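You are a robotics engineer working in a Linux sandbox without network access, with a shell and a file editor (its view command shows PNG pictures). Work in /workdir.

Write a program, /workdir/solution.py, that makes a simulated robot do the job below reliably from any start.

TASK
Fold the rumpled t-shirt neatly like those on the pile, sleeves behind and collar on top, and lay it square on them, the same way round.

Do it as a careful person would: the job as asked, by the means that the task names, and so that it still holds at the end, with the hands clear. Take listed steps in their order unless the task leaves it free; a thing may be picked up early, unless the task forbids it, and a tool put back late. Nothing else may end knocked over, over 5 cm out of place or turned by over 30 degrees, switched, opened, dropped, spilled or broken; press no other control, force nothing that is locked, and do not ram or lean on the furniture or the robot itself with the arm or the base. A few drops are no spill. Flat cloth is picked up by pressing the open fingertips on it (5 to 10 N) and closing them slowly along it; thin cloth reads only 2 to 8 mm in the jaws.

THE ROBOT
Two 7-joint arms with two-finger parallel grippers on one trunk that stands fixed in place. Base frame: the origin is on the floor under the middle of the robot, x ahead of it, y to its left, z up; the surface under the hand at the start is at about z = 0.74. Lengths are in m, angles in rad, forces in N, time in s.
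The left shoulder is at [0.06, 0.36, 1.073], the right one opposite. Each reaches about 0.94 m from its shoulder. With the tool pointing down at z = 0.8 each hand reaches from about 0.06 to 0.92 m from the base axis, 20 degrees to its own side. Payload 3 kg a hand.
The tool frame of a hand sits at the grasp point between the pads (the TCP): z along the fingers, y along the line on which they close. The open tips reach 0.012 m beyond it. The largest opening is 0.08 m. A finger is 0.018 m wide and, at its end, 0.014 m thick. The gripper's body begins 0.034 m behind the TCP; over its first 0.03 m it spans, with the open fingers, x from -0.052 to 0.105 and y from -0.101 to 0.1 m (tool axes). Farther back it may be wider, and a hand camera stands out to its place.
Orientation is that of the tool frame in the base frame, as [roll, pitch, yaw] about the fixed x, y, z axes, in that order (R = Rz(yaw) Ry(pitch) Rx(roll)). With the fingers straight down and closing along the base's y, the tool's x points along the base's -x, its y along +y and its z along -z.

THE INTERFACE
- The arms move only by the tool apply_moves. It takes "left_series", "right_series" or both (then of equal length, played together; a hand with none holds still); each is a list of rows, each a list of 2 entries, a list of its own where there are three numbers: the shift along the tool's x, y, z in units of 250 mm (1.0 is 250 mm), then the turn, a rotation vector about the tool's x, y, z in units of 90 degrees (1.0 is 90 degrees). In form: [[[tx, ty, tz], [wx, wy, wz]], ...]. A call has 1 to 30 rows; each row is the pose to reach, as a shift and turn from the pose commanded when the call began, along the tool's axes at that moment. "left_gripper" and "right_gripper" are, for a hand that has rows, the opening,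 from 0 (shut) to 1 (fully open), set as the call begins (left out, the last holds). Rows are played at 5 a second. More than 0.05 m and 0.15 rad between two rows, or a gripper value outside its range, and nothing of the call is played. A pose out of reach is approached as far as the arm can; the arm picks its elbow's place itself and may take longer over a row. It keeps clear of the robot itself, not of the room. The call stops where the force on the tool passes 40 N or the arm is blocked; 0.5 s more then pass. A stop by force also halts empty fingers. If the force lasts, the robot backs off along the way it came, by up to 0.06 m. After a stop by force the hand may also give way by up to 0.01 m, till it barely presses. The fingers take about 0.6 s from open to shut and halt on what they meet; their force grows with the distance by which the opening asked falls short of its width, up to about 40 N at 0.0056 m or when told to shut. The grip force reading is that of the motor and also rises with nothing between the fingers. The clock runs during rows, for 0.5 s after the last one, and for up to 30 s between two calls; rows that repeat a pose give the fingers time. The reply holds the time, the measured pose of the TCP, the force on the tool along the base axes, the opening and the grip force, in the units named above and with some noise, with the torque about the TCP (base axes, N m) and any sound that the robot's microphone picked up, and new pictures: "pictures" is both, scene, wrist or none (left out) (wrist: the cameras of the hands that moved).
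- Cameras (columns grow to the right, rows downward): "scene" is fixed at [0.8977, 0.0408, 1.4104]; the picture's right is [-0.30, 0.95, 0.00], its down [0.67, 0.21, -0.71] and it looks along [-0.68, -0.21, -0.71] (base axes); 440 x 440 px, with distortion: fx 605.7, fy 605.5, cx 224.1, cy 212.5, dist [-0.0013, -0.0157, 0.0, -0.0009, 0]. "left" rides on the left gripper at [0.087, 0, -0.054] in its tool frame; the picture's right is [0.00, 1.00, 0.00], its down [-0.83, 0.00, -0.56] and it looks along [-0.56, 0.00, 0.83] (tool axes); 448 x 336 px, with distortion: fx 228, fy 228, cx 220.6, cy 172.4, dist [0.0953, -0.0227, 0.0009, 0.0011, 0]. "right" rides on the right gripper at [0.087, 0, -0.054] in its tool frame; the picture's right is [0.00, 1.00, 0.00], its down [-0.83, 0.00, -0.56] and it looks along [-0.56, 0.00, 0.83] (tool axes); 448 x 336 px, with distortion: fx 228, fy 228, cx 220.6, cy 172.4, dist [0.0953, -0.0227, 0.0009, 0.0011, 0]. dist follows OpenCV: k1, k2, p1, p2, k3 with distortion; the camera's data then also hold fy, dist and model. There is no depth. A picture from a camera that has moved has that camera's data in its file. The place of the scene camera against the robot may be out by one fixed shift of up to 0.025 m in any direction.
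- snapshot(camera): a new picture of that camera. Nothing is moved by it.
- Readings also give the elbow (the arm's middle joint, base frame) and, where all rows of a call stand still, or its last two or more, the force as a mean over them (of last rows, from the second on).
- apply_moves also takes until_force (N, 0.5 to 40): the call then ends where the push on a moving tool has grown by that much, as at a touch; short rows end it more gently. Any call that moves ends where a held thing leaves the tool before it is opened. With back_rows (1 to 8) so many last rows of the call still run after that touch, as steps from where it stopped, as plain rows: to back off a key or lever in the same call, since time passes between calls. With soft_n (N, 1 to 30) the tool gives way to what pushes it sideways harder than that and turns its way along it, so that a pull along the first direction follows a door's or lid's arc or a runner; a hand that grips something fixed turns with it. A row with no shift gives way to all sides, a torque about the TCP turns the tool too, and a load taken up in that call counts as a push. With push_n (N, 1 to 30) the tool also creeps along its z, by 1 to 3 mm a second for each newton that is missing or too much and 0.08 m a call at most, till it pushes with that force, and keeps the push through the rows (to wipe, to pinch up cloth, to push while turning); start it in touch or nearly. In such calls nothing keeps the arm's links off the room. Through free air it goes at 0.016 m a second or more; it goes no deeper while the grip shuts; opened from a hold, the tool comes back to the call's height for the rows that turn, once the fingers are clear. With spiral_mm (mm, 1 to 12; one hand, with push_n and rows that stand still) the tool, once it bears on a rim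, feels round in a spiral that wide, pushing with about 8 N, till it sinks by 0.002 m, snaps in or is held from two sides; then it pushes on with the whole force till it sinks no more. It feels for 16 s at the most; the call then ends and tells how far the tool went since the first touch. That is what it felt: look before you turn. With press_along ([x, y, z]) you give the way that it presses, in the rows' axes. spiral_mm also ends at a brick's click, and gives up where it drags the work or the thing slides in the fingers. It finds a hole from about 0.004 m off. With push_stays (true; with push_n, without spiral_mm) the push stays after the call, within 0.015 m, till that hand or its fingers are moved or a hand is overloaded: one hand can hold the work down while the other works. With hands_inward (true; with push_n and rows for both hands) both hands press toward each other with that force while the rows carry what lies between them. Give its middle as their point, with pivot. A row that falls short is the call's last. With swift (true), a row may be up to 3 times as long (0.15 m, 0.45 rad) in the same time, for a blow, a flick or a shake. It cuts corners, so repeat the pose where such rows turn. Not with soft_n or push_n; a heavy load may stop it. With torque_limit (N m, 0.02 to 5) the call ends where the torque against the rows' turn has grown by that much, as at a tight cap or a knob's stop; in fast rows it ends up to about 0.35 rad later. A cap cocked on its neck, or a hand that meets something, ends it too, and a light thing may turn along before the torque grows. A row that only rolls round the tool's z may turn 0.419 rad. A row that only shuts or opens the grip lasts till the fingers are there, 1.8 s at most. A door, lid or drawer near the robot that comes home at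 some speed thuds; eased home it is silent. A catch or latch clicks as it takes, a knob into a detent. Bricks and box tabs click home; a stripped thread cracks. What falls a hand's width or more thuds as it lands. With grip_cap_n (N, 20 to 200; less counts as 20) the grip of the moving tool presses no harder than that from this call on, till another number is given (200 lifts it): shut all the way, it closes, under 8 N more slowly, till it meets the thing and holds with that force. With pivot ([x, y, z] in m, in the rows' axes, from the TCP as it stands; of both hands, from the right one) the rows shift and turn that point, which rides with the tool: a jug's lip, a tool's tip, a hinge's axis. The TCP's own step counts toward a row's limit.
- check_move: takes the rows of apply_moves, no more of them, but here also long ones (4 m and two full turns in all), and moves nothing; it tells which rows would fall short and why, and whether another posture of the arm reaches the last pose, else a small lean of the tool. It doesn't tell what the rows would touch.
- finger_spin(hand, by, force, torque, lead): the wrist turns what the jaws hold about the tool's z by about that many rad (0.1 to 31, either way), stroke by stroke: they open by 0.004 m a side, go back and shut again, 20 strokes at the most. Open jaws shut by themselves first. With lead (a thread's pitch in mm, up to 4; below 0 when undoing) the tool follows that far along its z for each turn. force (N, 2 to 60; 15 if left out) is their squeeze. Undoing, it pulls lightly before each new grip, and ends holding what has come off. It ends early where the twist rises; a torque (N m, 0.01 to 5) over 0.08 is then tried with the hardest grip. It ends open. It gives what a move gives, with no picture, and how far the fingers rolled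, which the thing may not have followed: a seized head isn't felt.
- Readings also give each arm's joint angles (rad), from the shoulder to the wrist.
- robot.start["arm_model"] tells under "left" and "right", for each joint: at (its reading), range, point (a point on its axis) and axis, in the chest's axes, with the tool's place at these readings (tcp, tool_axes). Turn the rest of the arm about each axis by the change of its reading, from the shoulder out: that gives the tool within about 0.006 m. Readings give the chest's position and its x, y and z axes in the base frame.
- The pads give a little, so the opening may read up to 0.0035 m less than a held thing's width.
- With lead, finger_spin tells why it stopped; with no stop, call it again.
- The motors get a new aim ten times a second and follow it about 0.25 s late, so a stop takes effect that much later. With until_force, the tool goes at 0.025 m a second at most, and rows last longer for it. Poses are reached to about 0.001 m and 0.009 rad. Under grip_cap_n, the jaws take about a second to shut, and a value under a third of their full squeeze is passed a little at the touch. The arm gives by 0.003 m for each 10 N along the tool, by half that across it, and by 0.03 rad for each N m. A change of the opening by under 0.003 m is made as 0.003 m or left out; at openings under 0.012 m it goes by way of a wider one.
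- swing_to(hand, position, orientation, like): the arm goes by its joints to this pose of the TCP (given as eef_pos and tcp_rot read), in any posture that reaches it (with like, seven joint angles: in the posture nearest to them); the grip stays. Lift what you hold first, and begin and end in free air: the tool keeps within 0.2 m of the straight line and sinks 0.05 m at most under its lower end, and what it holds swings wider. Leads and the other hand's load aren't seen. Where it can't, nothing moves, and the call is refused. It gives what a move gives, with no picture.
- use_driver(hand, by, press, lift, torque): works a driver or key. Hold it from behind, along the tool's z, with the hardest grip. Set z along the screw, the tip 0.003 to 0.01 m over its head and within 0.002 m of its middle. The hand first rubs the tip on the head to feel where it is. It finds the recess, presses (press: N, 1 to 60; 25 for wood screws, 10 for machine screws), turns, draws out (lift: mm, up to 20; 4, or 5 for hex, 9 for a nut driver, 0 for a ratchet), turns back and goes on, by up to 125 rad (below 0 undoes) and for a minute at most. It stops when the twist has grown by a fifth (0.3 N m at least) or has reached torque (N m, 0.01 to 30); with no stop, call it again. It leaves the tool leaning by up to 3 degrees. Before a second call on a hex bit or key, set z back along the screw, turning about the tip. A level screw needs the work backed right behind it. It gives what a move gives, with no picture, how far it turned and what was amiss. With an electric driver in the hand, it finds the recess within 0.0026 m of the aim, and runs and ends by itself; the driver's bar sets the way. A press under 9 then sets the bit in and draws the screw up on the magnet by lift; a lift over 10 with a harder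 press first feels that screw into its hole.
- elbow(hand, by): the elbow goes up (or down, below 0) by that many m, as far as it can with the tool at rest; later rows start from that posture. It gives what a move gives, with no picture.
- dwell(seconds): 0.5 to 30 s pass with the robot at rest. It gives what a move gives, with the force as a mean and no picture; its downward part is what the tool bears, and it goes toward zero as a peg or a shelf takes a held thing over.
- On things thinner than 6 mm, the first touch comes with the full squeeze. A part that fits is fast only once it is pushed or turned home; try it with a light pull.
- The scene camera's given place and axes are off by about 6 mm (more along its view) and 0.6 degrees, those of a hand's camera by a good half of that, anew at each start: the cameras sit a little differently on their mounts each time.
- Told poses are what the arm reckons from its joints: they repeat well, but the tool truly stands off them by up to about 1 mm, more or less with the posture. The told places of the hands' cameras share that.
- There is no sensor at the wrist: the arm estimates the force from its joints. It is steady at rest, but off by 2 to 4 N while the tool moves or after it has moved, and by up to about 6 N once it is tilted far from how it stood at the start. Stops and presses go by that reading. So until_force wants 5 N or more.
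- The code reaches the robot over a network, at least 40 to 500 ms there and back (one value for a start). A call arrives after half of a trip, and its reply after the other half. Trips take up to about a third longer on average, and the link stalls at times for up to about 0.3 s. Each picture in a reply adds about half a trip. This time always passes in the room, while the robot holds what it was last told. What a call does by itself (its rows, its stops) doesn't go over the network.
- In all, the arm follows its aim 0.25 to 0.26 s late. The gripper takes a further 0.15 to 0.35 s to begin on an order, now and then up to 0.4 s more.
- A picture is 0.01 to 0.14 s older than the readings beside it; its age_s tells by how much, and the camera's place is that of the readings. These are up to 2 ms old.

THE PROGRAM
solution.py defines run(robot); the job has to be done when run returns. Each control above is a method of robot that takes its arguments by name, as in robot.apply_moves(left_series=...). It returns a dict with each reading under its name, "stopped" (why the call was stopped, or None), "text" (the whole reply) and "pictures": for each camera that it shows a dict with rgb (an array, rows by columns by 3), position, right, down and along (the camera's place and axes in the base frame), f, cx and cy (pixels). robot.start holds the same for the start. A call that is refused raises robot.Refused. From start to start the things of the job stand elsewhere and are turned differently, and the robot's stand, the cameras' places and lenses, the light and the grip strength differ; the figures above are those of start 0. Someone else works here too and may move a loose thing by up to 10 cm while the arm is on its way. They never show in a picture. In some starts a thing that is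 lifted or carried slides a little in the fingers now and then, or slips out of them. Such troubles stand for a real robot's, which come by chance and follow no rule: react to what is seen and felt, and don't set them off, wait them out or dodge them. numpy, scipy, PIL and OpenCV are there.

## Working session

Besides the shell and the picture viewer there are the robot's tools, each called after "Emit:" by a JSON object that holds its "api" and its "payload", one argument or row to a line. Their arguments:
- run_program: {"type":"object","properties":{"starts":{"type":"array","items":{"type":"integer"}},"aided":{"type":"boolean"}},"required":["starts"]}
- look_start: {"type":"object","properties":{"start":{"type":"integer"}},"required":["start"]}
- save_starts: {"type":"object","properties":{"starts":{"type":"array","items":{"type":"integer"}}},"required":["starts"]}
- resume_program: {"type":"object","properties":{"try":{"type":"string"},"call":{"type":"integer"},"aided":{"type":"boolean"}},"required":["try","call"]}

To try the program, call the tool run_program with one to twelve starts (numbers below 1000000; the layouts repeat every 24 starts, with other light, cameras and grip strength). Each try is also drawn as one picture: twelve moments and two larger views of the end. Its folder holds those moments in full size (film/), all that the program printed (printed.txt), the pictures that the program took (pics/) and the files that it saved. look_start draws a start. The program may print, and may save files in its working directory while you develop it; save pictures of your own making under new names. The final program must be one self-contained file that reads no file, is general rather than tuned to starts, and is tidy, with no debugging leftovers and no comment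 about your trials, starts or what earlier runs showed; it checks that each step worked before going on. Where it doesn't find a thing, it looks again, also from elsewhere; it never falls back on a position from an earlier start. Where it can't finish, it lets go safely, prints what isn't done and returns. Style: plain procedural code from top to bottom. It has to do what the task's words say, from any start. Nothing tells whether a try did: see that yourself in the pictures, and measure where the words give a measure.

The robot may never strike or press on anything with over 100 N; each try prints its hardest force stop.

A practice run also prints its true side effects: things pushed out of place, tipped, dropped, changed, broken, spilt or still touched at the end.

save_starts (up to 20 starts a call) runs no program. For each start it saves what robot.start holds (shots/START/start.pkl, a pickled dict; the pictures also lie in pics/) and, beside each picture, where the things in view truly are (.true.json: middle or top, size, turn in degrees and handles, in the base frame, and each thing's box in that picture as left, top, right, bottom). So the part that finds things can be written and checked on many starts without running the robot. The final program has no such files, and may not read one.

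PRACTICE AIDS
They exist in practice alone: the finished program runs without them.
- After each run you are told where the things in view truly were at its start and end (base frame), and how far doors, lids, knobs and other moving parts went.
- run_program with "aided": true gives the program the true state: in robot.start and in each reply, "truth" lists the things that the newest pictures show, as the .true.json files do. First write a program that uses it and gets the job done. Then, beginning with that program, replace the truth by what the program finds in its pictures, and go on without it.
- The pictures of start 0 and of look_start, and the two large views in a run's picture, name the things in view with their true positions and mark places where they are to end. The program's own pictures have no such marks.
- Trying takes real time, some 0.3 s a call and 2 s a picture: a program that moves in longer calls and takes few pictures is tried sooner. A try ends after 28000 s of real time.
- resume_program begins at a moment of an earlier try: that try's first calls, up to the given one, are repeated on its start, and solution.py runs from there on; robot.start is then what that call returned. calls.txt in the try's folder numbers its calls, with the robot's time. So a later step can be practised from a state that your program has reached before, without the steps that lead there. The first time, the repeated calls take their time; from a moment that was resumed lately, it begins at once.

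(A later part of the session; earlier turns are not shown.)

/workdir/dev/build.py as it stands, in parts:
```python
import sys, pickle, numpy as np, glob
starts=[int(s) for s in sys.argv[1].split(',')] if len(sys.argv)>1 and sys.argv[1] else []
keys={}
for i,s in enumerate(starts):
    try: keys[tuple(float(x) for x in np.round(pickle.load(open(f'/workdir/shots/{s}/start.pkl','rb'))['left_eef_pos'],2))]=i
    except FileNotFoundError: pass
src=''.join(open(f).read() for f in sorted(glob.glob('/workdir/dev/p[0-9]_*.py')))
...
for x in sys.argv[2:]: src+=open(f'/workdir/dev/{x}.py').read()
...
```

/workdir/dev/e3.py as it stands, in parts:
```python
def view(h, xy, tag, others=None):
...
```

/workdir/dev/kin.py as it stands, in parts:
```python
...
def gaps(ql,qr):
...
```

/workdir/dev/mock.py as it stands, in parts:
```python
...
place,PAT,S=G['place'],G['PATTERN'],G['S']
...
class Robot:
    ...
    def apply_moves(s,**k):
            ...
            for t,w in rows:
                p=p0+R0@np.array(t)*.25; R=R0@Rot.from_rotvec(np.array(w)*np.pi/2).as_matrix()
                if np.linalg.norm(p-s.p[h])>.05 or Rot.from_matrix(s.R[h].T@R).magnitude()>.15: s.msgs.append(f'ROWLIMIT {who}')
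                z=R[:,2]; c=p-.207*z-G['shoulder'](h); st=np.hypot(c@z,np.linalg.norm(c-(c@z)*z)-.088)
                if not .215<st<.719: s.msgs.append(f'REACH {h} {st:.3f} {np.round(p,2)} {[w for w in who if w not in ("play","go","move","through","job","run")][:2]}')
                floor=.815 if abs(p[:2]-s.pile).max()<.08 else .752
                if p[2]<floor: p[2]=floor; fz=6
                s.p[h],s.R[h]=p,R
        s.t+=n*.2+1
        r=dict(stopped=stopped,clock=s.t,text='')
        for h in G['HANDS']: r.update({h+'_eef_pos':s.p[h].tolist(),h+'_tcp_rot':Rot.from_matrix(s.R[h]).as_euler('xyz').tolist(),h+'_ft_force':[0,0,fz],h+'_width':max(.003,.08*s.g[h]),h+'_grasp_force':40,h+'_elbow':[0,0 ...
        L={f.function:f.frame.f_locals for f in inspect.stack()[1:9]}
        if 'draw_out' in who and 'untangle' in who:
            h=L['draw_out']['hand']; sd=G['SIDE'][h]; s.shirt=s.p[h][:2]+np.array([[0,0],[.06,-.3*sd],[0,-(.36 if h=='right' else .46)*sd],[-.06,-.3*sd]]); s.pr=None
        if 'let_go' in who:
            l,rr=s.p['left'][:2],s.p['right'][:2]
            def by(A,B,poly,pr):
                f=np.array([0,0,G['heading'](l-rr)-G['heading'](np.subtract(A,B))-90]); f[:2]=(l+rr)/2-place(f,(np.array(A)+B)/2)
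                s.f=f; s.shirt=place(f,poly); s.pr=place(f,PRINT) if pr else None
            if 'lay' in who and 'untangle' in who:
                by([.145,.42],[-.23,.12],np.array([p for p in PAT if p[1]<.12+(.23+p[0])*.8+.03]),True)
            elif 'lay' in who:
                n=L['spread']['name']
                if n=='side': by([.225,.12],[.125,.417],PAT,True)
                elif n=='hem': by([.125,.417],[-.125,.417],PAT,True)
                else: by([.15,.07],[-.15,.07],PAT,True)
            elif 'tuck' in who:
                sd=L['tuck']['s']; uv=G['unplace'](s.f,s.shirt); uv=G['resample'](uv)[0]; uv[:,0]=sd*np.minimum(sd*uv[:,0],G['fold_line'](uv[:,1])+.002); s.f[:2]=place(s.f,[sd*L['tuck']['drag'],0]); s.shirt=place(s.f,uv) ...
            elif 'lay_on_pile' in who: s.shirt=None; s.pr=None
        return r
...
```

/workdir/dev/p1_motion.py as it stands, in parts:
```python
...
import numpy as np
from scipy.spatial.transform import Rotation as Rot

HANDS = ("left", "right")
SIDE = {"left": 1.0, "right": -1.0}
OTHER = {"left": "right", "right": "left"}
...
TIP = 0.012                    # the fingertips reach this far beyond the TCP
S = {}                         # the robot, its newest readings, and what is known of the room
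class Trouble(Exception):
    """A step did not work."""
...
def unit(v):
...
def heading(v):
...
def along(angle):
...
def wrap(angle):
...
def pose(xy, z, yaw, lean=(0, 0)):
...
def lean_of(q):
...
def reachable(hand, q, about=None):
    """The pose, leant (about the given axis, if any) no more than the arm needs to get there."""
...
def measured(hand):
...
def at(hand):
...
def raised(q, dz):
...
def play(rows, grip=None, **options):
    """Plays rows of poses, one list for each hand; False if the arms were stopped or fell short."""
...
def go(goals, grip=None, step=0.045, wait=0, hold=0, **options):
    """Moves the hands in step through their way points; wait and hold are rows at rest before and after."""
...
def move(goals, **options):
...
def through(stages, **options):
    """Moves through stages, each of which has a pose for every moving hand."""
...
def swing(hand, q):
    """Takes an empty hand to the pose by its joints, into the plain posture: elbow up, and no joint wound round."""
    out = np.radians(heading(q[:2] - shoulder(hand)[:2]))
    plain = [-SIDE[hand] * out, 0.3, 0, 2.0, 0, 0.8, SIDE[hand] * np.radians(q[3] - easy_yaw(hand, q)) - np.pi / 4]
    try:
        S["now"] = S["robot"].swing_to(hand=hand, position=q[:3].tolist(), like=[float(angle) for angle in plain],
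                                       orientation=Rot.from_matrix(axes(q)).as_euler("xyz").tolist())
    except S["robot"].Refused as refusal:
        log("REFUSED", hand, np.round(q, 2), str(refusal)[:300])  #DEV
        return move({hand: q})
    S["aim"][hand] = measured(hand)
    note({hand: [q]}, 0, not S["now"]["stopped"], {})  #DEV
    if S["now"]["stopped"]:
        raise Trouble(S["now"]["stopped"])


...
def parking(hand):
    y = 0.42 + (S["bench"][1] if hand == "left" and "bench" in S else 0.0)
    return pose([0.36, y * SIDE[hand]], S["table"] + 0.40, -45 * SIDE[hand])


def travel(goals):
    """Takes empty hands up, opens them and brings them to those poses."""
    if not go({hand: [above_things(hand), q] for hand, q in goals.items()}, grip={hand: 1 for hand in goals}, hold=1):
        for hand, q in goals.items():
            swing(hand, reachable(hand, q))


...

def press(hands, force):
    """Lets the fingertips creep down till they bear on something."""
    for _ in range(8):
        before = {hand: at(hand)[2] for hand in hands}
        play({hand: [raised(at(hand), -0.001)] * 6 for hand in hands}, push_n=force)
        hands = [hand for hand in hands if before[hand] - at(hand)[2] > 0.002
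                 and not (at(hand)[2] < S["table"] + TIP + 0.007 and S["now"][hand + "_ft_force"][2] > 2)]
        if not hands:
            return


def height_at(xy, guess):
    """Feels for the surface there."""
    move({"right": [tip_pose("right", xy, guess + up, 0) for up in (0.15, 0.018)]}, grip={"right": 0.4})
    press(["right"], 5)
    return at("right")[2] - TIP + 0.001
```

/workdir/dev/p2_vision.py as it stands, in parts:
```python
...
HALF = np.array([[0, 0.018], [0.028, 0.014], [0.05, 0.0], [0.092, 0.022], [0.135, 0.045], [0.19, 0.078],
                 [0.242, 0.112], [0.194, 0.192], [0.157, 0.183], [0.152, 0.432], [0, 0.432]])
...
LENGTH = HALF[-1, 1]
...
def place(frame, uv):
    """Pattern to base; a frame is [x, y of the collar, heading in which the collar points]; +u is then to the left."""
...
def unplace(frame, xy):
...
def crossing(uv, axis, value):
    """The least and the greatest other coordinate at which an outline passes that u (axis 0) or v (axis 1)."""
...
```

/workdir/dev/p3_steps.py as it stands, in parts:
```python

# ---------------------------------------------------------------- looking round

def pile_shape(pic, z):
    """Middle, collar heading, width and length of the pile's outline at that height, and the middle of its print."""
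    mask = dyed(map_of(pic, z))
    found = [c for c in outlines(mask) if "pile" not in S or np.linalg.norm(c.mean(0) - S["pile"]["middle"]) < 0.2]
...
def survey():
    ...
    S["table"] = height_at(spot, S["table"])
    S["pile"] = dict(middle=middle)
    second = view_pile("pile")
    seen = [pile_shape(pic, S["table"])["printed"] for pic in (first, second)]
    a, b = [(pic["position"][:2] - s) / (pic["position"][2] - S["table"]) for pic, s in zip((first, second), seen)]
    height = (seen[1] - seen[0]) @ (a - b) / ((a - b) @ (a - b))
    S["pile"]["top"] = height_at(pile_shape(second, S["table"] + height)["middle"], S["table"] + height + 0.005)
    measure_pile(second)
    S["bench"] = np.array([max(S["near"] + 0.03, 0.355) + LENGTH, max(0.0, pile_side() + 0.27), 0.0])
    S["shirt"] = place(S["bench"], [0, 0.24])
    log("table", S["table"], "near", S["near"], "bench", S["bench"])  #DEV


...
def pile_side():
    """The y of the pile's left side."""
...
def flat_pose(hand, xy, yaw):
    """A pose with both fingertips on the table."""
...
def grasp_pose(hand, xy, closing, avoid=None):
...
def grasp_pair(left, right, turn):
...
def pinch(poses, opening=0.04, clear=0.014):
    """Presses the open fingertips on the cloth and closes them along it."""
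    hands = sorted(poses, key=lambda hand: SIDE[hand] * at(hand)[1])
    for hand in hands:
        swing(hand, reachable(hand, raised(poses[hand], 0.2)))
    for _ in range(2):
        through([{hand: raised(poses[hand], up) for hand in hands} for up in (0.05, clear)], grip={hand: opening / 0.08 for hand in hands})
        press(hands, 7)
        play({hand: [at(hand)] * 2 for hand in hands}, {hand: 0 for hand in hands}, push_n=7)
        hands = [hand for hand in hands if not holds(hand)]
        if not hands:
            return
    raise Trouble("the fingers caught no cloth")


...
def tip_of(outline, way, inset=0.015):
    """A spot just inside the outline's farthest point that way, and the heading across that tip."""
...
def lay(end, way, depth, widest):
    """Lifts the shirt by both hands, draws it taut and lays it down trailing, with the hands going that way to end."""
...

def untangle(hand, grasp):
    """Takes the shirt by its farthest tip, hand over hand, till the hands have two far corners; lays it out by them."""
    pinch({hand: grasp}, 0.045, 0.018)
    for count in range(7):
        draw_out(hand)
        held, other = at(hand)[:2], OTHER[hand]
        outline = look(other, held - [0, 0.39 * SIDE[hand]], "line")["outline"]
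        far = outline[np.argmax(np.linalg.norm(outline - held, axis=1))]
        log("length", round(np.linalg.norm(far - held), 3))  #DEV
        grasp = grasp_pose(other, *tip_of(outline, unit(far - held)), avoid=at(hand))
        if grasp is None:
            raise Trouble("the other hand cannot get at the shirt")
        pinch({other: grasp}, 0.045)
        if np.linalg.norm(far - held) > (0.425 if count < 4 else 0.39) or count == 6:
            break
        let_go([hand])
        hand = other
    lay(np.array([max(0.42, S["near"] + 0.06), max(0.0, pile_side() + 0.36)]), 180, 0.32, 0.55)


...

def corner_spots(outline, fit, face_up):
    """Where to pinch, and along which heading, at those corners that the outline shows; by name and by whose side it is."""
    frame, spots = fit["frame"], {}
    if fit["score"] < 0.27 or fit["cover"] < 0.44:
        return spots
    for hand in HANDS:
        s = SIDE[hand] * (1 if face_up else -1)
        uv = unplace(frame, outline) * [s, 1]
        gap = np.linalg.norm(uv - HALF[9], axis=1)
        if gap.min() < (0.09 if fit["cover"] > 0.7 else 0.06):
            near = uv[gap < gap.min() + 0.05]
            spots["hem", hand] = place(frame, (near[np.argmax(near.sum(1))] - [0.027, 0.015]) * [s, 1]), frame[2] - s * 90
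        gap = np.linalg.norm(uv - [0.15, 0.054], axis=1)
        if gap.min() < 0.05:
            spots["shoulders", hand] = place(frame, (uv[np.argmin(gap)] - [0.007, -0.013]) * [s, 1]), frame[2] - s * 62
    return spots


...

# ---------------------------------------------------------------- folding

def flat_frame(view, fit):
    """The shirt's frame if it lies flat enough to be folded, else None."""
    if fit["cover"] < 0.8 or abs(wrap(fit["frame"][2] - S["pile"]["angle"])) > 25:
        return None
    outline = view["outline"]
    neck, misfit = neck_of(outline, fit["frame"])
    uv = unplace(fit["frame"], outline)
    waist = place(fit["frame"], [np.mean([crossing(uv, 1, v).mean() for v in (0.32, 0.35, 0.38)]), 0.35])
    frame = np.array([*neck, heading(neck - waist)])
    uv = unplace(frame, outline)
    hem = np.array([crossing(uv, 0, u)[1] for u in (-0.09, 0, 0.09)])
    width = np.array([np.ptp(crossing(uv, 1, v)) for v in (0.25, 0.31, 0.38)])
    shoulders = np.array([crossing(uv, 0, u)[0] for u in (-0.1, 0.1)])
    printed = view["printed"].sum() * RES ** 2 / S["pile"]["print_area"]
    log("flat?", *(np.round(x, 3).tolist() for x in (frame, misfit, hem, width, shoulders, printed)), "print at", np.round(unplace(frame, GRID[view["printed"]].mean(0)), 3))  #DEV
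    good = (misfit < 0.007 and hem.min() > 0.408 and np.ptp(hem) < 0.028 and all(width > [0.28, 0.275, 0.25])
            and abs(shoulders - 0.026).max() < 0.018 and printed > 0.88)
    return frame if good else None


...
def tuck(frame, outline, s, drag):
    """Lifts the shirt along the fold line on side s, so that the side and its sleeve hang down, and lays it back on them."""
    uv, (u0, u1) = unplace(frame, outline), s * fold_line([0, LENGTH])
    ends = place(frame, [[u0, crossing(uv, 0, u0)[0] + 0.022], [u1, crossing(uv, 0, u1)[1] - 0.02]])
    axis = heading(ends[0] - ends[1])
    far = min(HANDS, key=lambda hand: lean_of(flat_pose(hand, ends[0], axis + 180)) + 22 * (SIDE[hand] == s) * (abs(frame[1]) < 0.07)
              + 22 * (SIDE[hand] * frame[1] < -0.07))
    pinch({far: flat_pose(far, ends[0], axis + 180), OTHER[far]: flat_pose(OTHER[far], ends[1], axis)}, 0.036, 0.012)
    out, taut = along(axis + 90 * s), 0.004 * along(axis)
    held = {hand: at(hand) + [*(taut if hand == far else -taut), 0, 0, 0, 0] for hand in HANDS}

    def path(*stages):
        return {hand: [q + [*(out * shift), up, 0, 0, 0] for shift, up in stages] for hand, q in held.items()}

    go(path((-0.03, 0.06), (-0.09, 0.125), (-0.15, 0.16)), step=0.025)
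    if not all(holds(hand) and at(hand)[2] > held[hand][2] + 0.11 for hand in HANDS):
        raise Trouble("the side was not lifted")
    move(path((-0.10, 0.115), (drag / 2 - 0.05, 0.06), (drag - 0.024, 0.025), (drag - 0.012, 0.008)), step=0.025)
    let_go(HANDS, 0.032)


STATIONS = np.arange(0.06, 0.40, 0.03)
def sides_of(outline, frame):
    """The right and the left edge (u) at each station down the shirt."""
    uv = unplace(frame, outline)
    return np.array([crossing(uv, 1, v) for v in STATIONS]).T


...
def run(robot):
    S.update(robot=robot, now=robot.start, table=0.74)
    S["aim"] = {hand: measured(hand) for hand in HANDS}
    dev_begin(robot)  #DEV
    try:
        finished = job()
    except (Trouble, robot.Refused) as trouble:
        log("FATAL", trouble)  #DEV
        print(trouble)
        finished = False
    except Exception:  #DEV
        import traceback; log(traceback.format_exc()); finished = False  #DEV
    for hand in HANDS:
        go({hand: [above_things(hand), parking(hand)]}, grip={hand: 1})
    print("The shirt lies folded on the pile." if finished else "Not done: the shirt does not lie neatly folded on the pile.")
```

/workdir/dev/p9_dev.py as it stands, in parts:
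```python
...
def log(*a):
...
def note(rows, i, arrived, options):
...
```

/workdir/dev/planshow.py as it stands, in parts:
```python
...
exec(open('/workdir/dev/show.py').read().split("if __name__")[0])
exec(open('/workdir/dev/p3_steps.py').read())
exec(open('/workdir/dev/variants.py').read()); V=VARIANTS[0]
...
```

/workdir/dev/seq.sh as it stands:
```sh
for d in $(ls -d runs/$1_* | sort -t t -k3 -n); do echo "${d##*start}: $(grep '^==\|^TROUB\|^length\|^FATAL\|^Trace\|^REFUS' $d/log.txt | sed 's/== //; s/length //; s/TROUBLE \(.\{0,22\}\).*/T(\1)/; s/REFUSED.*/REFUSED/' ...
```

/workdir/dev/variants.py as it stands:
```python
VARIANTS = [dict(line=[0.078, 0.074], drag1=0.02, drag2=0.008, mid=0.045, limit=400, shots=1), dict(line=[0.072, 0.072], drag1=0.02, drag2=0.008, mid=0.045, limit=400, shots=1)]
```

```bash
cd /workdir; python3 - <<'EOF'
import re
def sub(path, old, new):
    s=open(path).read(); assert s.count(old)==1,(path,old[:60],s.count(old)); open(path,'w').write(s.replace(old,new))
p1,p3='dev/p1_motion.py','dev/p3_steps.py'
sub(p1,'''        return move({hand: q})
    S["aim"][hand] = measured(hand)
    note({hand: [q]}, 0, not S["now"]["stopped"], {})  #DEV
    if S["now"]["stopped"]:
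        raise Trouble(S["now"]["stopped"])
''','''        return go({hand: q})
    S["aim"][hand] = measured(hand)
    note({hand: [q]}, 0, not S["now"]["stopped"], {})  #DEV
    return not S["now"]["stopped"]


def swing_all(goals):
    """Swings the hands one by one; one that is held up tries again after the other."""
    for hand in [hand for hand, q in goals.items() if not swing(hand, reachable(hand, q))]:
        if not swing(hand, reachable(hand, goals[hand])):
            raise Trouble(S["now"]["stopped"] or "an arm fell short")
''')
sub(p1,'''        for hand, q in goals.items():
            swing(hand, reachable(hand, q))
''','''        swing_all(goals)
''')
sub(p1,'''def press(hands, force):''','''def press(hands):''')
sub(p1,'''for hand in hands}, push_n=force)''','''for hand in hands}, push_n=7.5)''')
sub(p1,'''S["now"][hand + "_ft_force"][2] > 2)]''','''S["now"][hand + "_ft_force"][2] > 5)]''')
sub(p1,'''    press(["right"], 5)
''','''    press(["right"])
''')
sub(p3,'''    hands = sorted(poses, key=lambda hand: SIDE[hand] * at(hand)[1])
    for hand in hands:
        swing(hand, reachable(hand, raised(poses[hand], 0.2)))
    for _ in range(2):
        through([{hand: raised(poses[hand], up) for hand in hands} for up in (0.05, clear)], grip={hand: opening / 0.08 for hand in hands})
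        press(hands, 7)
        play({hand: [at(hand)] * 2 for hand in hands}, {hand: 0 for hand in hands}, push_n=7)
''','''    hands = sorted(poses, key=lambda hand: SIDE[hand] * at(hand)[1])
    swing_all({hand: raised(poses[hand], 0.2) for hand in hands})
    for _ in range(2):
        through([{hand: raised(poses[hand], up) for hand in hands} for up in (0.05, clear)], grip={hand: opening / 0.08 for hand in hands})
        press(hands)
        on_cloth = [hand for hand in hands if at(hand)[2] > S["table"] + TIP + 0.0008]
        if on_cloth:
            play({hand: [at(hand)] * 2 for hand in on_cloth}, {hand: 0 for hand in on_cloth}, push_n=7)
        if on_cloth != hands or S["now"]["stopped"]:       # fingertips jam on the bare table, so they close just above it
            play({hand: [raised(at(hand), 0.0012)] * 6 for hand in hands}, {hand: 0 for hand in hands})
''')
sub(p3,'''    S["bench"] = np.array([max(S["near"] + 0.03, 0.355) + LENGTH, max(0.0, pile_side() + 0.27), 0.0])
''','''    hem = np.array([max(S["near"] + 0.04, 0.365), max(0.02, pile_side() + 0.25)])
    S["bench"] = np.array([*(hem + LENGTH * along(SLANT)), SLANT])
''')
sub(p3,'''# ---------------------------------------------------------------- looking round
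''','''# ---------------------------------------------------------------- looking round

SLANT = 16                     # the shirt is laid out with its collar this far to the left, so that the left arm passes the right hand

''')
sub(p3,'''def untangle(hand, grasp):
    """Takes the shirt by its farthest tip, hand over hand, till the hands have two far corners; lays it out by them."""
    pinch''','''def untangle(hand, grasp, enough):
    """Takes the shirt by its farthest tip, hand over hand, till the hands are far enough apart on it; lays it out so."""
    travel({OTHER[hand]: parking(OTHER[hand])})
    pinch''')
sub(p3,'''> (0.425 if count < 4 else 0.39) or count == 6:''','''> (enough if count < 4 else 0.39) or count == 6:''')
s=open(p3).read()
a,b=s.index('def corner_spots'),s.index('# ---------------------------------------------------------------- folding')
s=s[:a]+'''def corner_spots(outline, fit):
    """Where to pinch, and along which heading, at those corners that the outline shows; by name and side of the pattern."""
    frame, spots = fit["frame"], {}
    if fit["score"] < 0.27 or fit["cover"] < 0.44:
        return spots
    for side, s in SIDE.items():
        uv = unplace(frame, outline) * [s, 1]
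        gap = np.linalg.norm(uv - HALF[9], axis=1)
        if gap.min() < (0.09 if fit["cover"] > 0.7 else 0.06):
            near = uv[gap < gap.min() + 0.05]
            spots["hem", side] = place(frame, (near[np.argmax(near.sum(1))] - [0.027, 0.015]) * [s, 1]), frame[2] - s * 90
        gap = np.linalg.norm(uv - [0.15, 0.054], axis=1)
        if gap.min() < 0.05:
            spots["shoulders", side] = place(frame, (uv[np.argmin(gap)] - [0.007, -0.013]) * [s, 1]), frame[2] - s * 62
    return spots


def spread(view, fit, face_up, done):
    """One step towards a shirt that lies flat and face up on the bench; done lists the earlier steps."""
    outline, spots = view["outline"], corner_spots(view["outline"], fit)
    lays = {"shoulders": (place(S["bench"], [0, 0.07]), SLANT, 0.40, 0.31),
            "hem": (place(S["bench"], [0, LENGTH - 0.015]), SLANT + 180, 0.42, 0.26)}
    print_hidden = fit["cover"] < 0.7 and (fit["score"] < 0.35 or done[-1:] == ["turn"])
    stuck = len(done) > 5 and not {"untangle", "turn", "fold"} & set(done[-5:])
    for name in sorted(lays, key=lambda name: name in done[-1:]) if (face_up or print_hidden) and not stuck else ():
        left, right = spots.get((name, "left")), spots.get((name, "right"))
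        if not left or not right or np.linalg.norm(left[0] - right[0]) < 0.2 or abs(wrap(heading(left[0] - right[0]) - 90)) > 75:
            continue
        poses = grasp_pair(left, right, wrap(90 + SLANT - heading(left[0] - right[0])))
        if poses:
            done.append(name)
            log("==", name)  #DEV
            pinch(poses)
            return lay(*lays[name])
    # Held by a hem corner in the hand of its own side, and by the far cuff in the other, the shirt comes to lie face up.
    starts = [("turn", side if face_up else OTHER[side], tip_of(outline, unit(spots["hem", side][0] - outline.mean(0))))
              for side in HANDS if ("hem", side) in spots]
    for count in done.count("untangle") + np.arange(8):
        starts += [("untangle", hand, tip_of(outline, along(73 + 135 * count), 0.02)) for hand in (HANDS if count % 2 else HANDS[::-1])]
    for name, hand, spot in starts:
        grasp = grasp_pose(hand, *spot)
        if grasp is not None:
            done.append(name)
            log("==", name)  #DEV
            return untangle(hand, grasp, 0.36 if fit["cover"] > 0.44 else 0.425)
    raise Trouble("no hand can get at the shirt")


'''+s[b:]
open(p3,'w').write(s)
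sub(p3,'''    if fit["cover"] < 0.8 or abs(wrap(fit["frame"][2] - S["pile"]["angle"])) > 25:
''','''    if fit["cover"] < 0.8 or abs(wrap(fit["frame"][2] - SLANT)) > 13 or np.linalg.norm((fit["frame"] - S["bench"])[:2]) > 0.09:
''')
sub(p3,'''    far = min(HANDS, key=lambda hand: lean_of(flat_pose(hand, ends[0], axis + 180)) + 22 * (SIDE[hand] == s) * (abs(frame[1]) < 0.07)
              + 22 * (SIDE[hand] * frame[1] < -0.07))
    pinch({far: flat_pose(far, ends[0], axis + 180), OTHER[far]: flat_pose(OTHER[far], ends[1], axis)}, 0.036, 0.012)
    out, taut = along(axis + 90 * s), 0.004 * along(axis)
    held = {hand: at(hand) + [*(taut if hand == far else -taut), 0, 0, 0, 0] for hand in HANDS}
''','''    pinch({"left": flat_pose("left", ends[0], axis + 180), "right": flat_pose("right", ends[1], axis)}, 0.036, 0.012)
    out, taut = along(axis + 90 * s), 0.004 * along(axis)
    held = {hand: at(hand) + [*(SIDE[hand] * taut), 0, 0, 0, 0] for hand in HANDS}
''')
sub(p3,'''    return np.array([crossing(uv, 1, v) for v in STATIONS]).T
''','''    return median_filter([crossing(uv, 1, v) for v in STATIONS], (3, 1), mode="nearest").T
''')
sub(p1,'''from scipy.spatial''','''from scipy.ndimage import median_filter
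from scipy.spatial''')
EOF
grep -n "parking" dev/p1_motion.py; sed -n 60,80p dev/p3_steps.py
```

```text
191:def parking(hand):
    a, b = [(pic["position"][:2] - s) / (pic["position"][2] - S["table"]) for pic, s in zip((first, second), seen)]
    height = (seen[1] - seen[0]) @ (a - b) / ((a - b) @ (a - b))
    S["pile"]["top"] = height_at(pile_shape(second, S["table"] + height)["middle"], S["table"] + height + 0.005)
    measure_pile(second)
    hem = np.array([max(S["near"] + 0.04, 0.365), max(0.02, pile_side() + 0.25)])
    S["bench"] = np.array([*(hem + LENGTH * along(SLANT)), SLANT])
    S["shirt"] = place(S["bench"], [0, 0.24])
    log("table", S["table"], "near", S["near"], "bench", S["bench"])  #DEV


def pile_frame():
    pile = S["pile"]
    return np.array([*(pile["middle"] + along(pile["angle"]) * (FOLDED - pile["length"] / 2)), pile["angle"]])


def pile_box(margin):
    w, l = S["pile"]["width"] / 2 + margin, FOLDED + margin
    return place(pile_frame(), [[-w, -margin], [w, -margin], [w, l], [-w, l]])


def pile_side():
```

```bash
cd /workdir; python3 - <<'EOF'
def sub(path, old, new):
    s=open(path).read(); assert s.count(old)==1,(path,old[:60],s.count(old)); open(path,'w').write(s.replace(old,new))
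p1,p3='dev/p1_motion.py','dev/p3_steps.py'
sub(p1,'''    y = 0.42 + (S["bench"][1] if hand == "left" and "bench" in S else 0.0)
    return pose([0.36, y * SIDE[hand]], S["table"] + 0.40, -45 * SIDE[hand])''','''    y = 0.42 + S["aside"] if hand == "left" else -0.42
    return pose([0.36, y], S["table"] + 0.40, -45 * SIDE[hand])''')
sub(p3,'''    hem = np.array([max(S["near"] + 0.04, 0.365), max(0.02, pile_side() + 0.25)])
    S["bench"] = np.array([*(hem + LENGTH * along(SLANT)), SLANT])
''','''    S["aside"] = max(0.02, pile_side() + 0.25)
    S["bench"] = np.array([*([max(S["near"] + 0.04, 0.365), S["aside"]] + LENGTH * along(SLANT)), SLANT])
''')
sub(p3,'''table=0.74)''','''table=0.74, aside=0.0)''')
m='dev/mock.py'
sub(m,'''        s.t+=n*.2+1
''','''        s.t+=n*.2+1
        g=kin.gaps(*[kin.ik(h,s.p[h],s.R[h]) for h in G['HANDS']])[0]
        if g[0]<.15 and 'lay_on_pile' not in who: s.msgs.append(f'GAP {g} {[w for w in who if w not in ("play","go","move","through","job","run")][:3]}')
''')
sub(m,'''G={};''','''sys.path.insert(0,'/workdir/dev'); import kin
G={};''')
sub(m,'''                by([.145,.42],[-.23,.12],np.array([p for p in PAT if p[1]<.12+(.23+p[0])*.8+.03]),True)
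''','''                s.n=getattr(s,'n',0)+1; by([.145,.42],[-.23,.12],np.array([p for p in PAT if p[1]<.12+(.23+p[0])*.8+.03]),s.n>1)
''')
EOF
echo 'VARIANTS = [dict(line=[0.078, 0.078], drag1=0.02, drag2=0.008, mid=0.045, limit=420, shots=1), dict(line=[0.074, 0.084], drag1=0.02, drag2=0.008, mid=0.045, limit=420, shots=1)]' > dev/variants.py
python3 dev/build.py "1,6,17,18" && time python3 dev/mock.py
```

```text
The shirt lies folded on the pile.
0 t 291 ['== untangle', 'span 0.542 back 0.37', '== turn', 'span 0.542 back 0.37', '== shoulders', 'span 0.302 back 0.45', '== fold', 'first 0.012']
The shirt lies folded on the pile.
1 t 291 ['== untangle', 'span 0.542 back 0.37', '== turn', 'span 0.542 back 0.37', '== shoulders', 'span 0.302 back 0.45', '== fold', 'first 0.052000000000000005']
The shirt lies folded on the pile.
3 t 289 ['== untangle', 'span 0.542 back 0.37', '== turn', 'span 0.542 back 0.37', '== shoulders', 'span 0.302 back 0.45', '== fold', 'first 0.012']
   
    GAP (0.133, 'hand', 'flange') ['swing_to', 'swing', 'swing_all']
The shirt lies folded on the pile.
4 t 266 ['== untangle', 'span 0.542 back 0.37', '== untangle', 'span 0.542 back 0.37', '== shoulders', 'span 0.302 back 0.45', '== fold', 'first 0.012']
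The shirt lies folded on the pile.
5 t 289 ['== untangle', 'span 0.542 back 0.37', '== turn', 'span 0.542 back 0.37', '== shoulders', 'span 0.302 back 0.45', '== fold', 'first 0.012']
The shirt lies folded on the pile.
6 t 267 ['== untangle', 'span 0.542 back 0.37', '== untangle', 'span 0.542 back 0.37', '== shoulders', 'span 0.302 back 0.45', '== fold', 'first 0.012']
   
    GAP (0.146, 'fore', 'flange') ['tuck', 'fold_sides', '<module>']
    GAP (0.127, 'fore', 'flange') ['swing_to', 'swing', 'swing_all']
The shirt lies folded on the pile.
11 t 270 ['== untangle', 'span 0.542 back 0.37', '== untangle', 'span 0.542 back 0.37', '== shoulders', 'span 0.302 back 0.45', '== fold', 'first 0.012']
   
    GAP (0.145, 'fore', 'flange') ['tuck', 'fold_sides', '<module>']
    GAP (0.126, 'fore', 'flange') ['swing_to', 'swing', 'swing_all']
    GAP (0.149, 'fore', 'flange') ['let_go', 'tuck', 'fold_sides']
The shirt lies folded on the pile.
13 t 290 ['== untangle', 'span 0.542 back 0.37', '== turn', 'span 0.542 back 0.37', '== shoulders', 'span 0.302 back 0.45', '== fold', 'first 0.012']
   
    GAP (0.133, 'hand', 'flange') ['swing_to', 'swing', 'swing_all']
The shirt lies folded on the pile.
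14 t 290 ['== untangle', 'span 0.542 back 0.37', '== turn', 'span 0.542 back 0.37', '== shoulders', 'span 0.302 back 0.45', '== fold', 'first 0.012']
The shirt lies folded on the pile.
17 t 292 ['== untangle', 'span 0.542 back 0.37', '== turn', 'span 0.542 back 0.37', '== shoulders', 'span 0.302 back 0.45', '== fold', 'first 0.012']
The shirt lies folded on the pile.
18 t 292 ['== untangle', 'span 0.542 back 0.37', '== turn', 'span 0.542 back 0.37', '== shoulders', 'span 0.302 back 0.45', '== fold', 'first 0.044']
real	0m38.392s
user	0m37.217s
sys	0m1.598s
```

Emit:
{"api": "run_program", "payload": {
  "starts": [1,6,17,18],
  "aided": true
}}

```text
start 1: the program ran to its end; ended at 313 s after 115 calls; force stops 0; side effects: none; picture: runs/021_start1/film.png
truly, at the start (base frame, m): teal t-shirt middle [0.63, 0.047, 0.77], its own corners (two of the hem, then the upper outer ends) [[0.593, 0.047, 0.741], [0.585, 0.105, 0.742], [0.578, 0.064, 0.763], [0.662, 0.057, 0.741]], the middle of its top edge [0.642, 0.118, 0.743], 21% lying open; folded teal t-shirt middle [0.587, -0.442, 0.792], turned -90.0 degrees; folded teal t-shirt middle [0.6, -0.443, 0.771], turned -89.0 degrees; folded teal t-shirt middle [0.591, -0.44, 0.75], turned -91.0 degrees
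truly, at the end (base frame, m): teal t-shirt middle [0.568, -0.445, 0.816], its own corners (two of the hem, then the upper outer ends) [[0.644, -0.376, 0.808], [0.645, -0.491, 0.812], [0.647, -0.424, 0.804], [0.626, -0.463, 0.818]], the middle of its top edge [0.672, -0.44, 0.804], 29% lying open; folded teal t-shirt middle [0.587, -0.442, 0.792], turned -90.0 degrees; folded teal t-shirt middle [0.6, -0.443, 0.771], turned -89.0 degrees
The shirt lies folded on the pile.

start 6: the program ran to its end; ended at 359 s after 122 calls; force stops 0; side effects: none; picture: runs/021_start6/film.png
truly, at the start (base frame, m): teal t-shirt middle [0.577, 0.275, 0.77], its own corners (two of the hem, then the upper outer ends) [[0.548, 0.298, 0.741], [0.577, 0.349, 0.742], [0.546, 0.32, 0.763], [0.609, 0.264, 0.741]], the middle of its top edge [0.63, 0.324, 0.743], 21% lying open; folded teal t-shirt middle [0.537, -0.192, 0.792], turned -90.0 degrees; folded teal t-shirt middle [0.55, -0.193, 0.771], turned -89.0 degrees; folded teal t-shirt middle [0.541, -0.19, 0.75], turned -91.0 degrees
truly, at the end (base frame, m): teal t-shirt middle [0.529, -0.193, 0.817], its own corners (two of the hem, then the upper outer ends) [[0.616, -0.141, 0.809], [0.622, -0.25, 0.811], [0.555, -0.185, 0.821], [0.593, -0.194, 0.822]], the middle of its top edge [0.63, -0.187, 0.804], 28% lying open
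The shirt lies folded on the pile.

start 17: the program ran to its end; ended at 475 s after 174 calls; force stops 1, the hardest at 40 N; side effects: none; picture: runs/021_start17/film.png
truly, at the start (base frame, m): teal t-shirt middle [0.469, -0.084, 0.77], its own corners (two of the hem, then the upper outer ends) [[0.441, -0.061, 0.741], [0.471, -0.01, 0.742], [0.44, -0.038, 0.763], [0.501, -0.097, 0.741]], the middle of its top edge [0.523, -0.037, 0.743], 21% lying open; folded teal t-shirt middle [0.437, -0.492, 0.792], turned -90.0 degrees; folded teal t-shirt middle [0.45, -0.493, 0.771], turned -89.0 degrees; folded teal t-shirt middle [0.441, -0.49, 0.75], turned -91.0 degrees
truly, at the end (base frame, m): teal t-shirt middle [0.439, -0.482, 0.818], its own corners (two of the hem, then the upper outer ends) [[0.491, -0.404, 0.804], [0.512, -0.559, 0.814], [0.487, -0.467, 0.817], [0.521, -0.455, 0.803]], the middle of its top edge [0.538, -0.491, 0.804], 30% lying open; folded teal t-shirt middle [0.437, -0.492, 0.792], turned -90.0 degrees; folded teal t-shirt middle [0.45, -0.493, 0.771], turned -89.0 degrees; folded teal t-shirt middle [0.441, -0.49, 0.75], turned -91.0 degrees; notched back rail middle [0.36, 0.63, 0.753], turned 0.0 degrees
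Not done: the shirt does not lie neatly folded on the pile.

start 18: the program ran to its end; ended at 463 s after 175 calls; force stops 0; side effects: none; picture: runs/021_start18/film.png
truly, at the start (base frame, m): teal t-shirt middle [0.735, 0.032, 0.77], its own corners (two of the hem, then the upper outer ends) [[0.708, 0.056, 0.741], [0.739, 0.106, 0.742], [0.707, 0.079, 0.763], [0.767, 0.019, 0.741]], the middle of its top edge [0.791, 0.077, 0.743], 21% lying open; folded teal t-shirt middle [0.637, -0.392, 0.792], turned -90.0 degrees; folded teal t-shirt middle [0.65, -0.393, 0.771], turned -89.0 degrees; folded teal t-shirt middle [0.641, -0.39, 0.75], turned -91.0 degrees
truly, at the end (base frame, m): teal t-shirt middle [0.665, 0.096, 0.746], its own corners (two of the hem, then the upper outer ends) [[0.402, 0.184, 0.733], [0.502, -0.113, 0.751], [0.821, -0.017, 0.748], [0.694, 0.284, 0.741]], the middle of its top edge [0.812, 0.132, 0.742], 84% lying open; folded teal t-shirt middle [0.637, -0.392, 0.792], turned -90.0 degrees
Not done: the shirt does not lie neatly folded on the pile.
```

```bash
cd /workdir; bash dev/seq.sh 021; for s in 1 6 17 18; do echo "-- $s"; grep -E "^fit|flat\?|edge|strip|first|end uv|TROUBLE|bench|SHORT" runs/021_start$s/log.txt | cut -c1-330; done; python3 dev/endshow.py 021 4 400 v; cp tmp/m.png tmp/e.png; python3 dev/show.py 021 'laid|side' 10 160 "" 0.62,0.66
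```

```text
1: untangle 0.253 0.34 0.465 shoulders hem fold  0S
6: untangle 0.364 0.461 shoulders turn 0.426 shoulders fold REFUSED  0S
17: untangle 0.231 0.374 0.44 turn 0.409 shoulders turn 0.389 turn 0.468 shoulders fold rejected  1S
18: untangle 0.366 0.462 turn 0.423 shoulders hem shoulders turn 0.402 untangle 0.449 shoulders hem shoulders  0S
-- 1
table 0.7407 near 0.3679999999999999 bench [ 0.82326505  0.13907534 16.        ]
fit [ 0.757 -0.04   5.754] 0.245 0.009 0.217 down
fit [  0.621  -0.134 -43.181] 0.522 0.025 0.649 up
fit [ 0.812  0.122 11.052] 0.53 0.01 0.894 up
flat? [0.805, 0.128, 12.124] 0.003 [0.407, 0.412, 0.425] [0.3, 0.299, 0.301] [0.018, 0.027] 0.99 print at [-0.006  0.143]
fit [ 0.826  0.101 10.611] 0.578 0.01 0.904 up
flat? [0.821, 0.099, 9.88] 0.002 [0.414, 0.423, 0.432] [0.304, 0.303, 0.289] [0.018, 0.027] 0.993 print at [-0.003  0.149]
edge [0.001, 0.001, 0.001, 0.002, 0.003, 0.003, 0.002, 0.001, -0.001, -0.002, -0.002, 0.002] [0.827, 0.08, 9.88]
strip [0.829, 0.081, 9.568] neck off -0.001 misfit 0.0025 v [-0.     0.435] print at [0.029 0.151] 0.0 [[-80, -79, -78, -78, -77, -77, -77, -77, -78, -78, -78, -77], [78, 78, 78, 78, 78, 78, 78, 78, 78, 77, 77, 77]]
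first 0.052000000000000005
end uv [-0.113  0.019] [0.105 0.244] print off [-0.007 -0.   ] 0.97
-- 6
table 0.7413 near 0.31799999999999995 bench [ 0.78026505  0.26839898 16.        ]
fit [  0.631   0.139 -32.662] 0.232 0.01 0.22 down
fit [ 0.552  0.452 44.961] 0.283 0.123 0.484 down
fit [ 0.776  0.255 14.599] 0.567 0.018 0.921 down
fit [ 0.606  0.363 40.197] 0.567 0.02 0.636 up
fit [ 0.785  0.251 14.784] 0.535 0.008 0.901 up
flat? [0.767, 0.275, 19.566] 0.002 [0.43, 0.421, 0.415] [0.297, 0.3, 0.306] [0.033, 0.015] 0.955 print at [-0.001  0.147]
edge [0.005, 0.003, 0.004, 0.004, 0.005, 0.005, 0.005, 0.005, 0.003, 0.002, 0.001, 0.001] [0.774, 0.256, 19.566]
strip [0.774, 0.26, 19.773] neck off -0.003 misfit 0.0026 v [-0.002  0.437] print at [-0.007  0.138] 1.02 [[-75, -77, -78, -78, -79, -80, -80, -81, -81, -82, -84, -84], [76, 76, 76, 77, 79, 80, 80, 83, 84, 84, 83, 81]]
first 0.012
end uv [-0.105  0.013] [0.105 0.23 ] print off [-0.009 -0.009] 0.98
-- 17
table 0.7427 near 0.21799999999999986 bench [ 0.78026505  0.13907534 16.        ]
fit [  0.509  -0.235 -33.971] 0.251 0.011 0.23 down
fit [   0.32    -0.182 -117.889] 0.46 0.008 0.554 down
fit [ 0.601  0.106 44.555] 0.564 0.01 0.676 down
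fit [ 0.783  0.129 17.497] 0.51 0.006 0.883 down
fit [  0.308   0.217 115.746] 0.327 0.012 0.546 down
#110 pinch<untangle t=289.3/2003 | r [0.384, -0.218, 0.752] [68, 0, 0] F[0.7, -0.4, 1.3] w=0.0034 g=35.4 j[0.7, 0.4, -0.1, 2.7, 0.8, 0.1, -1.4] SHORT stopped in row 3 (right hand): the force on the tool passed its limit at 40 N (the readings are from after the stop); the commanded pose is now the measured one want {'right': [0.3
fit [ 0.634  0.136 40.26 ] 0.538 0.016 0.634 up
fit [ 0.768  0.155 20.163] 0.609 0.009 0.918 up
flat? [0.761, 0.158, 21.139] 0.002 [0.43, 0.421, 0.417] [0.308, 0.311, 0.311] [0.03, 0.016] 1.012 print at [-0.003  0.137]
edge [-0.001, -0.001, -0.001, -0.0, 0.0, 0.0, -0.001, -0.002, -0.003, -0.005, -0.005, -0.005] [0.767, 0.141, 21.139]
strip [0.767, 0.146, 22.698] neck off 0.004 misfit 0.0025 v [-0.002  0.434] print at [0.005 0.135] 1.08 [[-79, -80, -80, -79, -79, -78, -78, -78, -78, -79, -81, -84], [80, 79, 78, 78, 78, 79, 79, 80, 80, 80, 81, 81]]
first 0.012
end uv [-0.105  0.005] [0.123 0.227] print off [ 0.002 -0.017] 0.96
-- 18
table 0.7414999999999999 near 0.4179999999999999 bench [ 0.87326505  0.13907534 16.        ]
fit [  0.784  -0.114 -34.026] 0.235 0.012 0.219 down
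fit [ 0.686  0.203 34.118] 0.576 0.011 0.626 down
fit [  0.668  -0.046 -38.802] 0.572 0.016 0.647 up
fit [ 0.866  0.12  10.694] 0.455 0.01 0.873 up
flat? [0.853, 0.138, 13.718] 0.002 [0.401, 0.408, 0.42] [0.296, 0.3, 0.304] [0.014, 0.023] 0.98 print at [-0.007  0.13 ]
fit [0.857 0.054 1.263] 0.348 0.016 0.798 up
fit [ 0.865  0.208 29.653] 0.329 0.008 0.71 down
fit [ 0.47   0.261 70.041] 0.235 0.088 0.318 down
fit [  0.58   -0.139 -51.431] 0.291 0.086 0.454 up
fit [ 0.881  0.171 19.408] 0.415 0.011 0.865 up
flat? [0.865, 0.138, 15.046] 0.002 [0.4, 0.405, 0.414] [0.296, 0.297, 0.296] [0.017, 0.031] 0.936 print at [-0.006  0.138]
fit [0.852 0.093 8.537] 0.399 0.009 0.826 up
flat? [0.848, 0.097, 9.071] 0.003 [0.383, 0.397, 0.407] [0.301, 0.302, 0.259] [0.025, 0.027] 0.859 print at [-0.001  0.139]
021_start1/13_hang_r [(-105, 17, 858), (70, -18, 870), (67, 86, 884), (-85, 97, 869)]
021_start1/14_end_r [(-82, 236, 824), (-117, 40, 804), (104, 40, 810), (82, 231, 820)]
    ['[0.029 0.151] 0.0 [[-80, -79, -78, -78, -77, -77, -77, -77, -78, -78, -78, -77], [78, 78, 78, 78, 78, 78, 78, 78, 78, 77, 77, 77]]']
021_start6/14_hang_r [(-82, -13, 892), (75, -56, 869), (81, 38, 860), (-73, 65, 853)]
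021_start6/15_end_r [(-84, 221, 815), (-84, 23, 816), (99, 25, 829), (79, 224, 811)]
    ['.007  0.138] 1.02 [[-75, -77, -78, -78, -79, -80, -80, -81, -81, -82, -84, -84], [76, 76, 76, 77, 79, 80, 80, 83, 84, 84, 83, 81]]']
021_start17/19_hang_r [(-83, -21, 862), (67, -63, 856), (80, 74, 849), (-70, 56, 855)]
021_start17/20_end_r [(-100, 32, 810), (133, 32, 803), (92, 203, 823), (-76, 221, 818)]
    ['0.005 0.135] 1.08 [[-79, -80, -80, -79, -79, -78, -78, -78, -78, -79, -81, -84], [80, 79, 78, 78, 78, 79, 79, 80, 80, 80, 81, 81]]']
```

View /workdir/tmp/e.png

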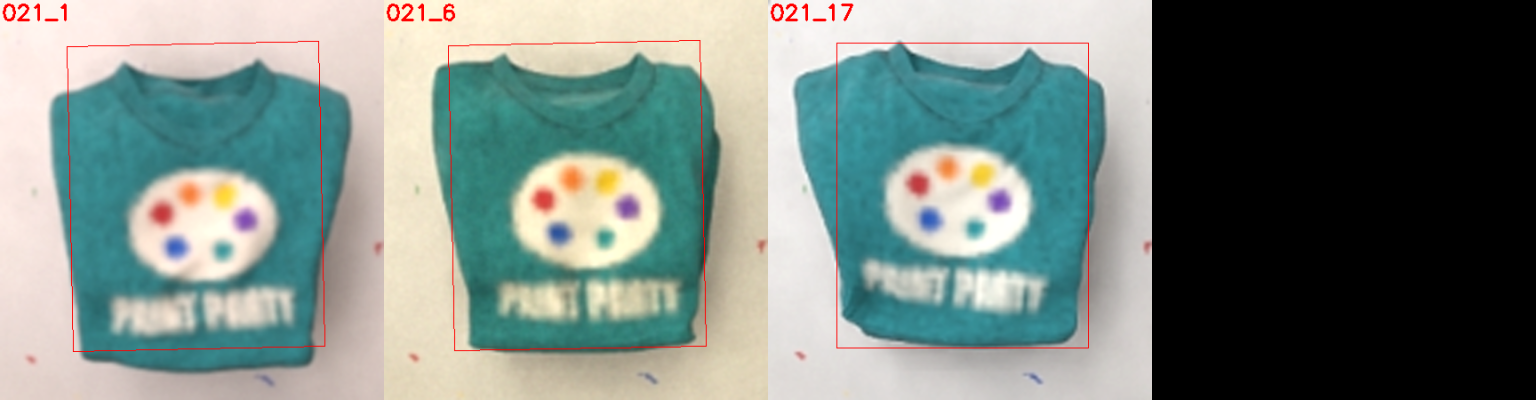

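View /workdir/tmp/m.png

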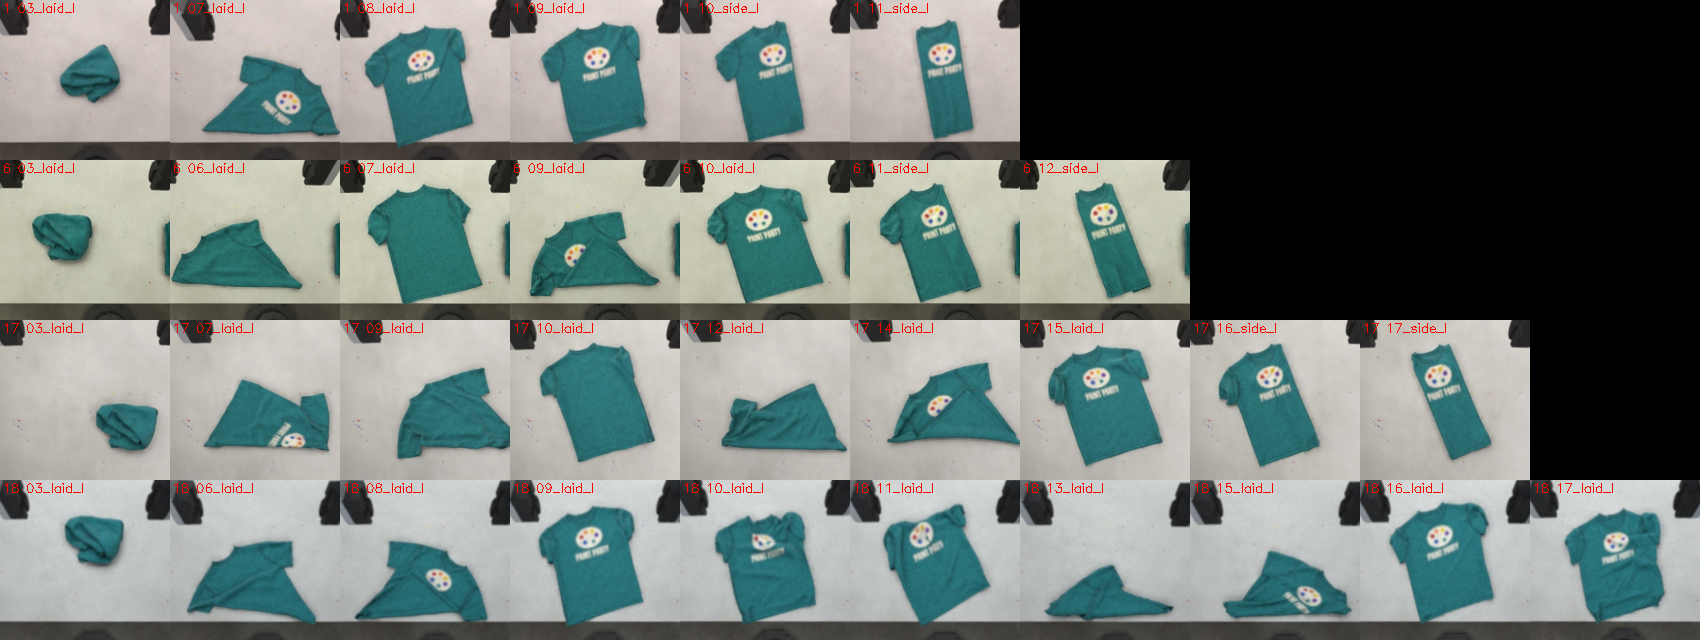

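```bash
cd /workdir; python3 - <<'EOF'
import pickle,glob,cv2,numpy as np
ims=[]
for f in sorted(glob.glob('runs/021_*/*hang*.pkl'))+glob.glob('runs/020_start11/*hang*.pkl'):
    im=pickle.load(open(f,'rb'))['pic']['rgb'][:,:,::-1]; ims.append(cv2.resize(im,None,fx=1.5,fy=1.5))
cv2.imwrite('tmp/m.png',np.vstack([np.hstack(ims[:2]),np.hstack(ims[2:4])]))
EOF
ls runs/021_start6/film runs/01[0-6]_start3; for r in 009 010 011 012 013 014 015 016; do echo $r; head -1 runs/${r}_start3/log.txt | cut -c1-250; done; grep -n "pic \|^==" runs/021_start6/log.txt | tail -8; tail -22 runs/021_start6/calls.txt
```

```text
runs/010_start3:
01_laid_l.pkl
02_pinch_r.pkl
03_over_s.pkl
04_over_s.pkl
05_over_r.pkl
06_side_r.pkl
07_pinch_r.pkl
08_over_s.pkl
09_over_s.pkl
10_over_r.pkl
11_side_r.pkl
12_pinch_l.pkl
13_pinch_r.pkl
14_over_s.pkl
15_over_s.pkl
16_over_l.pkl
17_over_r.pkl
18_side_l.pkl
19_pinch_l.pkl
20_pinch_r.pkl
calls.txt
film
film.png
log.txt
pics
printed.txt
solution.py

runs/011_start3:
01_laid_l.pkl
02_pinch_l.pkl
03_pinch_r.pkl
04_over_s.pkl
05_over_l.pkl
06_over_r.pkl
07_over_l.pkl
08_over_r.pkl
09_side_l.pkl
10_pinch_r.pkl
11_pinch_l.pkl
calls.txt
film
film.png
log.txt
pics
printed.txt
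solution.py

runs/012_start3:
01_pinch_l.pkl
02_pinch_r.pkl
03_pinch_l.pkl
04_pinch_r.pkl
05_pinch_l.pkl
06_pinch_r.pkl
07_pinch_l.pkl
08_pinch_r.pkl
09_pinch_l.pkl
10_pinch_r.pkl
11_pinch_l.pkl
12_pinch_r.pkl
13_pinch_l.pkl
14_pinch_r.pkl
calls.txt
film
film.png
log.txt
pics
printed.txt
solution.py

runs/013_start3:
01_laid_l.pkl
02_over_r.pkl
03_side_l.pkl
04_over_l.pkl
05_side_l.pkl
06_hang_s.pkl
07_hang_l.pkl
08_hang_r.pkl
09_hang_s.pkl
calls.txt
film
film.png
log.txt
pics
printed.txt
solution.py

runs/014_start3:
calls.txt
film
film.png
log.txt
pics
printed.txt
solution.py

runs/015_start3:
01_laid_l.pkl
02_side_l.pkl
03_side_l.pkl
04_hang_r.pkl
05_down_r.pkl
06_down_r.pkl
07_end_r.pkl
08_end_r.pkl
09_end_r.pkl
calls.txt
film
film.png
log.txt
pics
printed.txt
solution.py

runs/016_start3:
calls.txt
film
film.png
log.txt
printed.txt
solution.py

runs/021_start6/film:
00_0s.png
01_20s.png
02_45s.png
03_62s.png
04_85s.png
05_110s.png
06_143s.png
07_172s.png
08_203s.png
09_241s.png
10_314s.png
11_359s.png
009
variant {'shots': 1}
010
variant {'shots': 1}
011
variant {'shots': 1}
012
variant {'shots': 1}
013
variant {'shots': 1}
014
variant {'shots': 1}
015
variant {'shots': 1}
016
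variant {'shots': 1}
91:== shoulders
103:#85 pic 10_laid_l
106:== fold
116:#95 pic 11_side_l
127:#105 pic 12_side_l
130:#107 pic 13_pile_r
141:#115 pic 14_hang_r
145:#119 pic 15_end_r
100 296.7 s apply_moves
101 299.6 s apply_moves
102 302.5 s apply_moves
103 305.4 s apply_moves
104 310.8 s apply_moves
105 311.2 s snapshot
106 314.5 s apply_moves
107 314.9 s snapshot
108 318.0 s swing_to
109 321.6 s apply_moves
110 325.8 s apply_moves
111 327.8 s apply_moves
112 330.5 s apply_moves
113 335.2 s apply_moves
114 340.0 s apply_moves
115 340.4 s snapshot
116 344.3 s apply_moves
117 348.3 s apply_moves
118 354.3 s apply_moves
119 354.8 s snapshot
120 356.3 s apply_moves
121 358.8 s apply_moves
```

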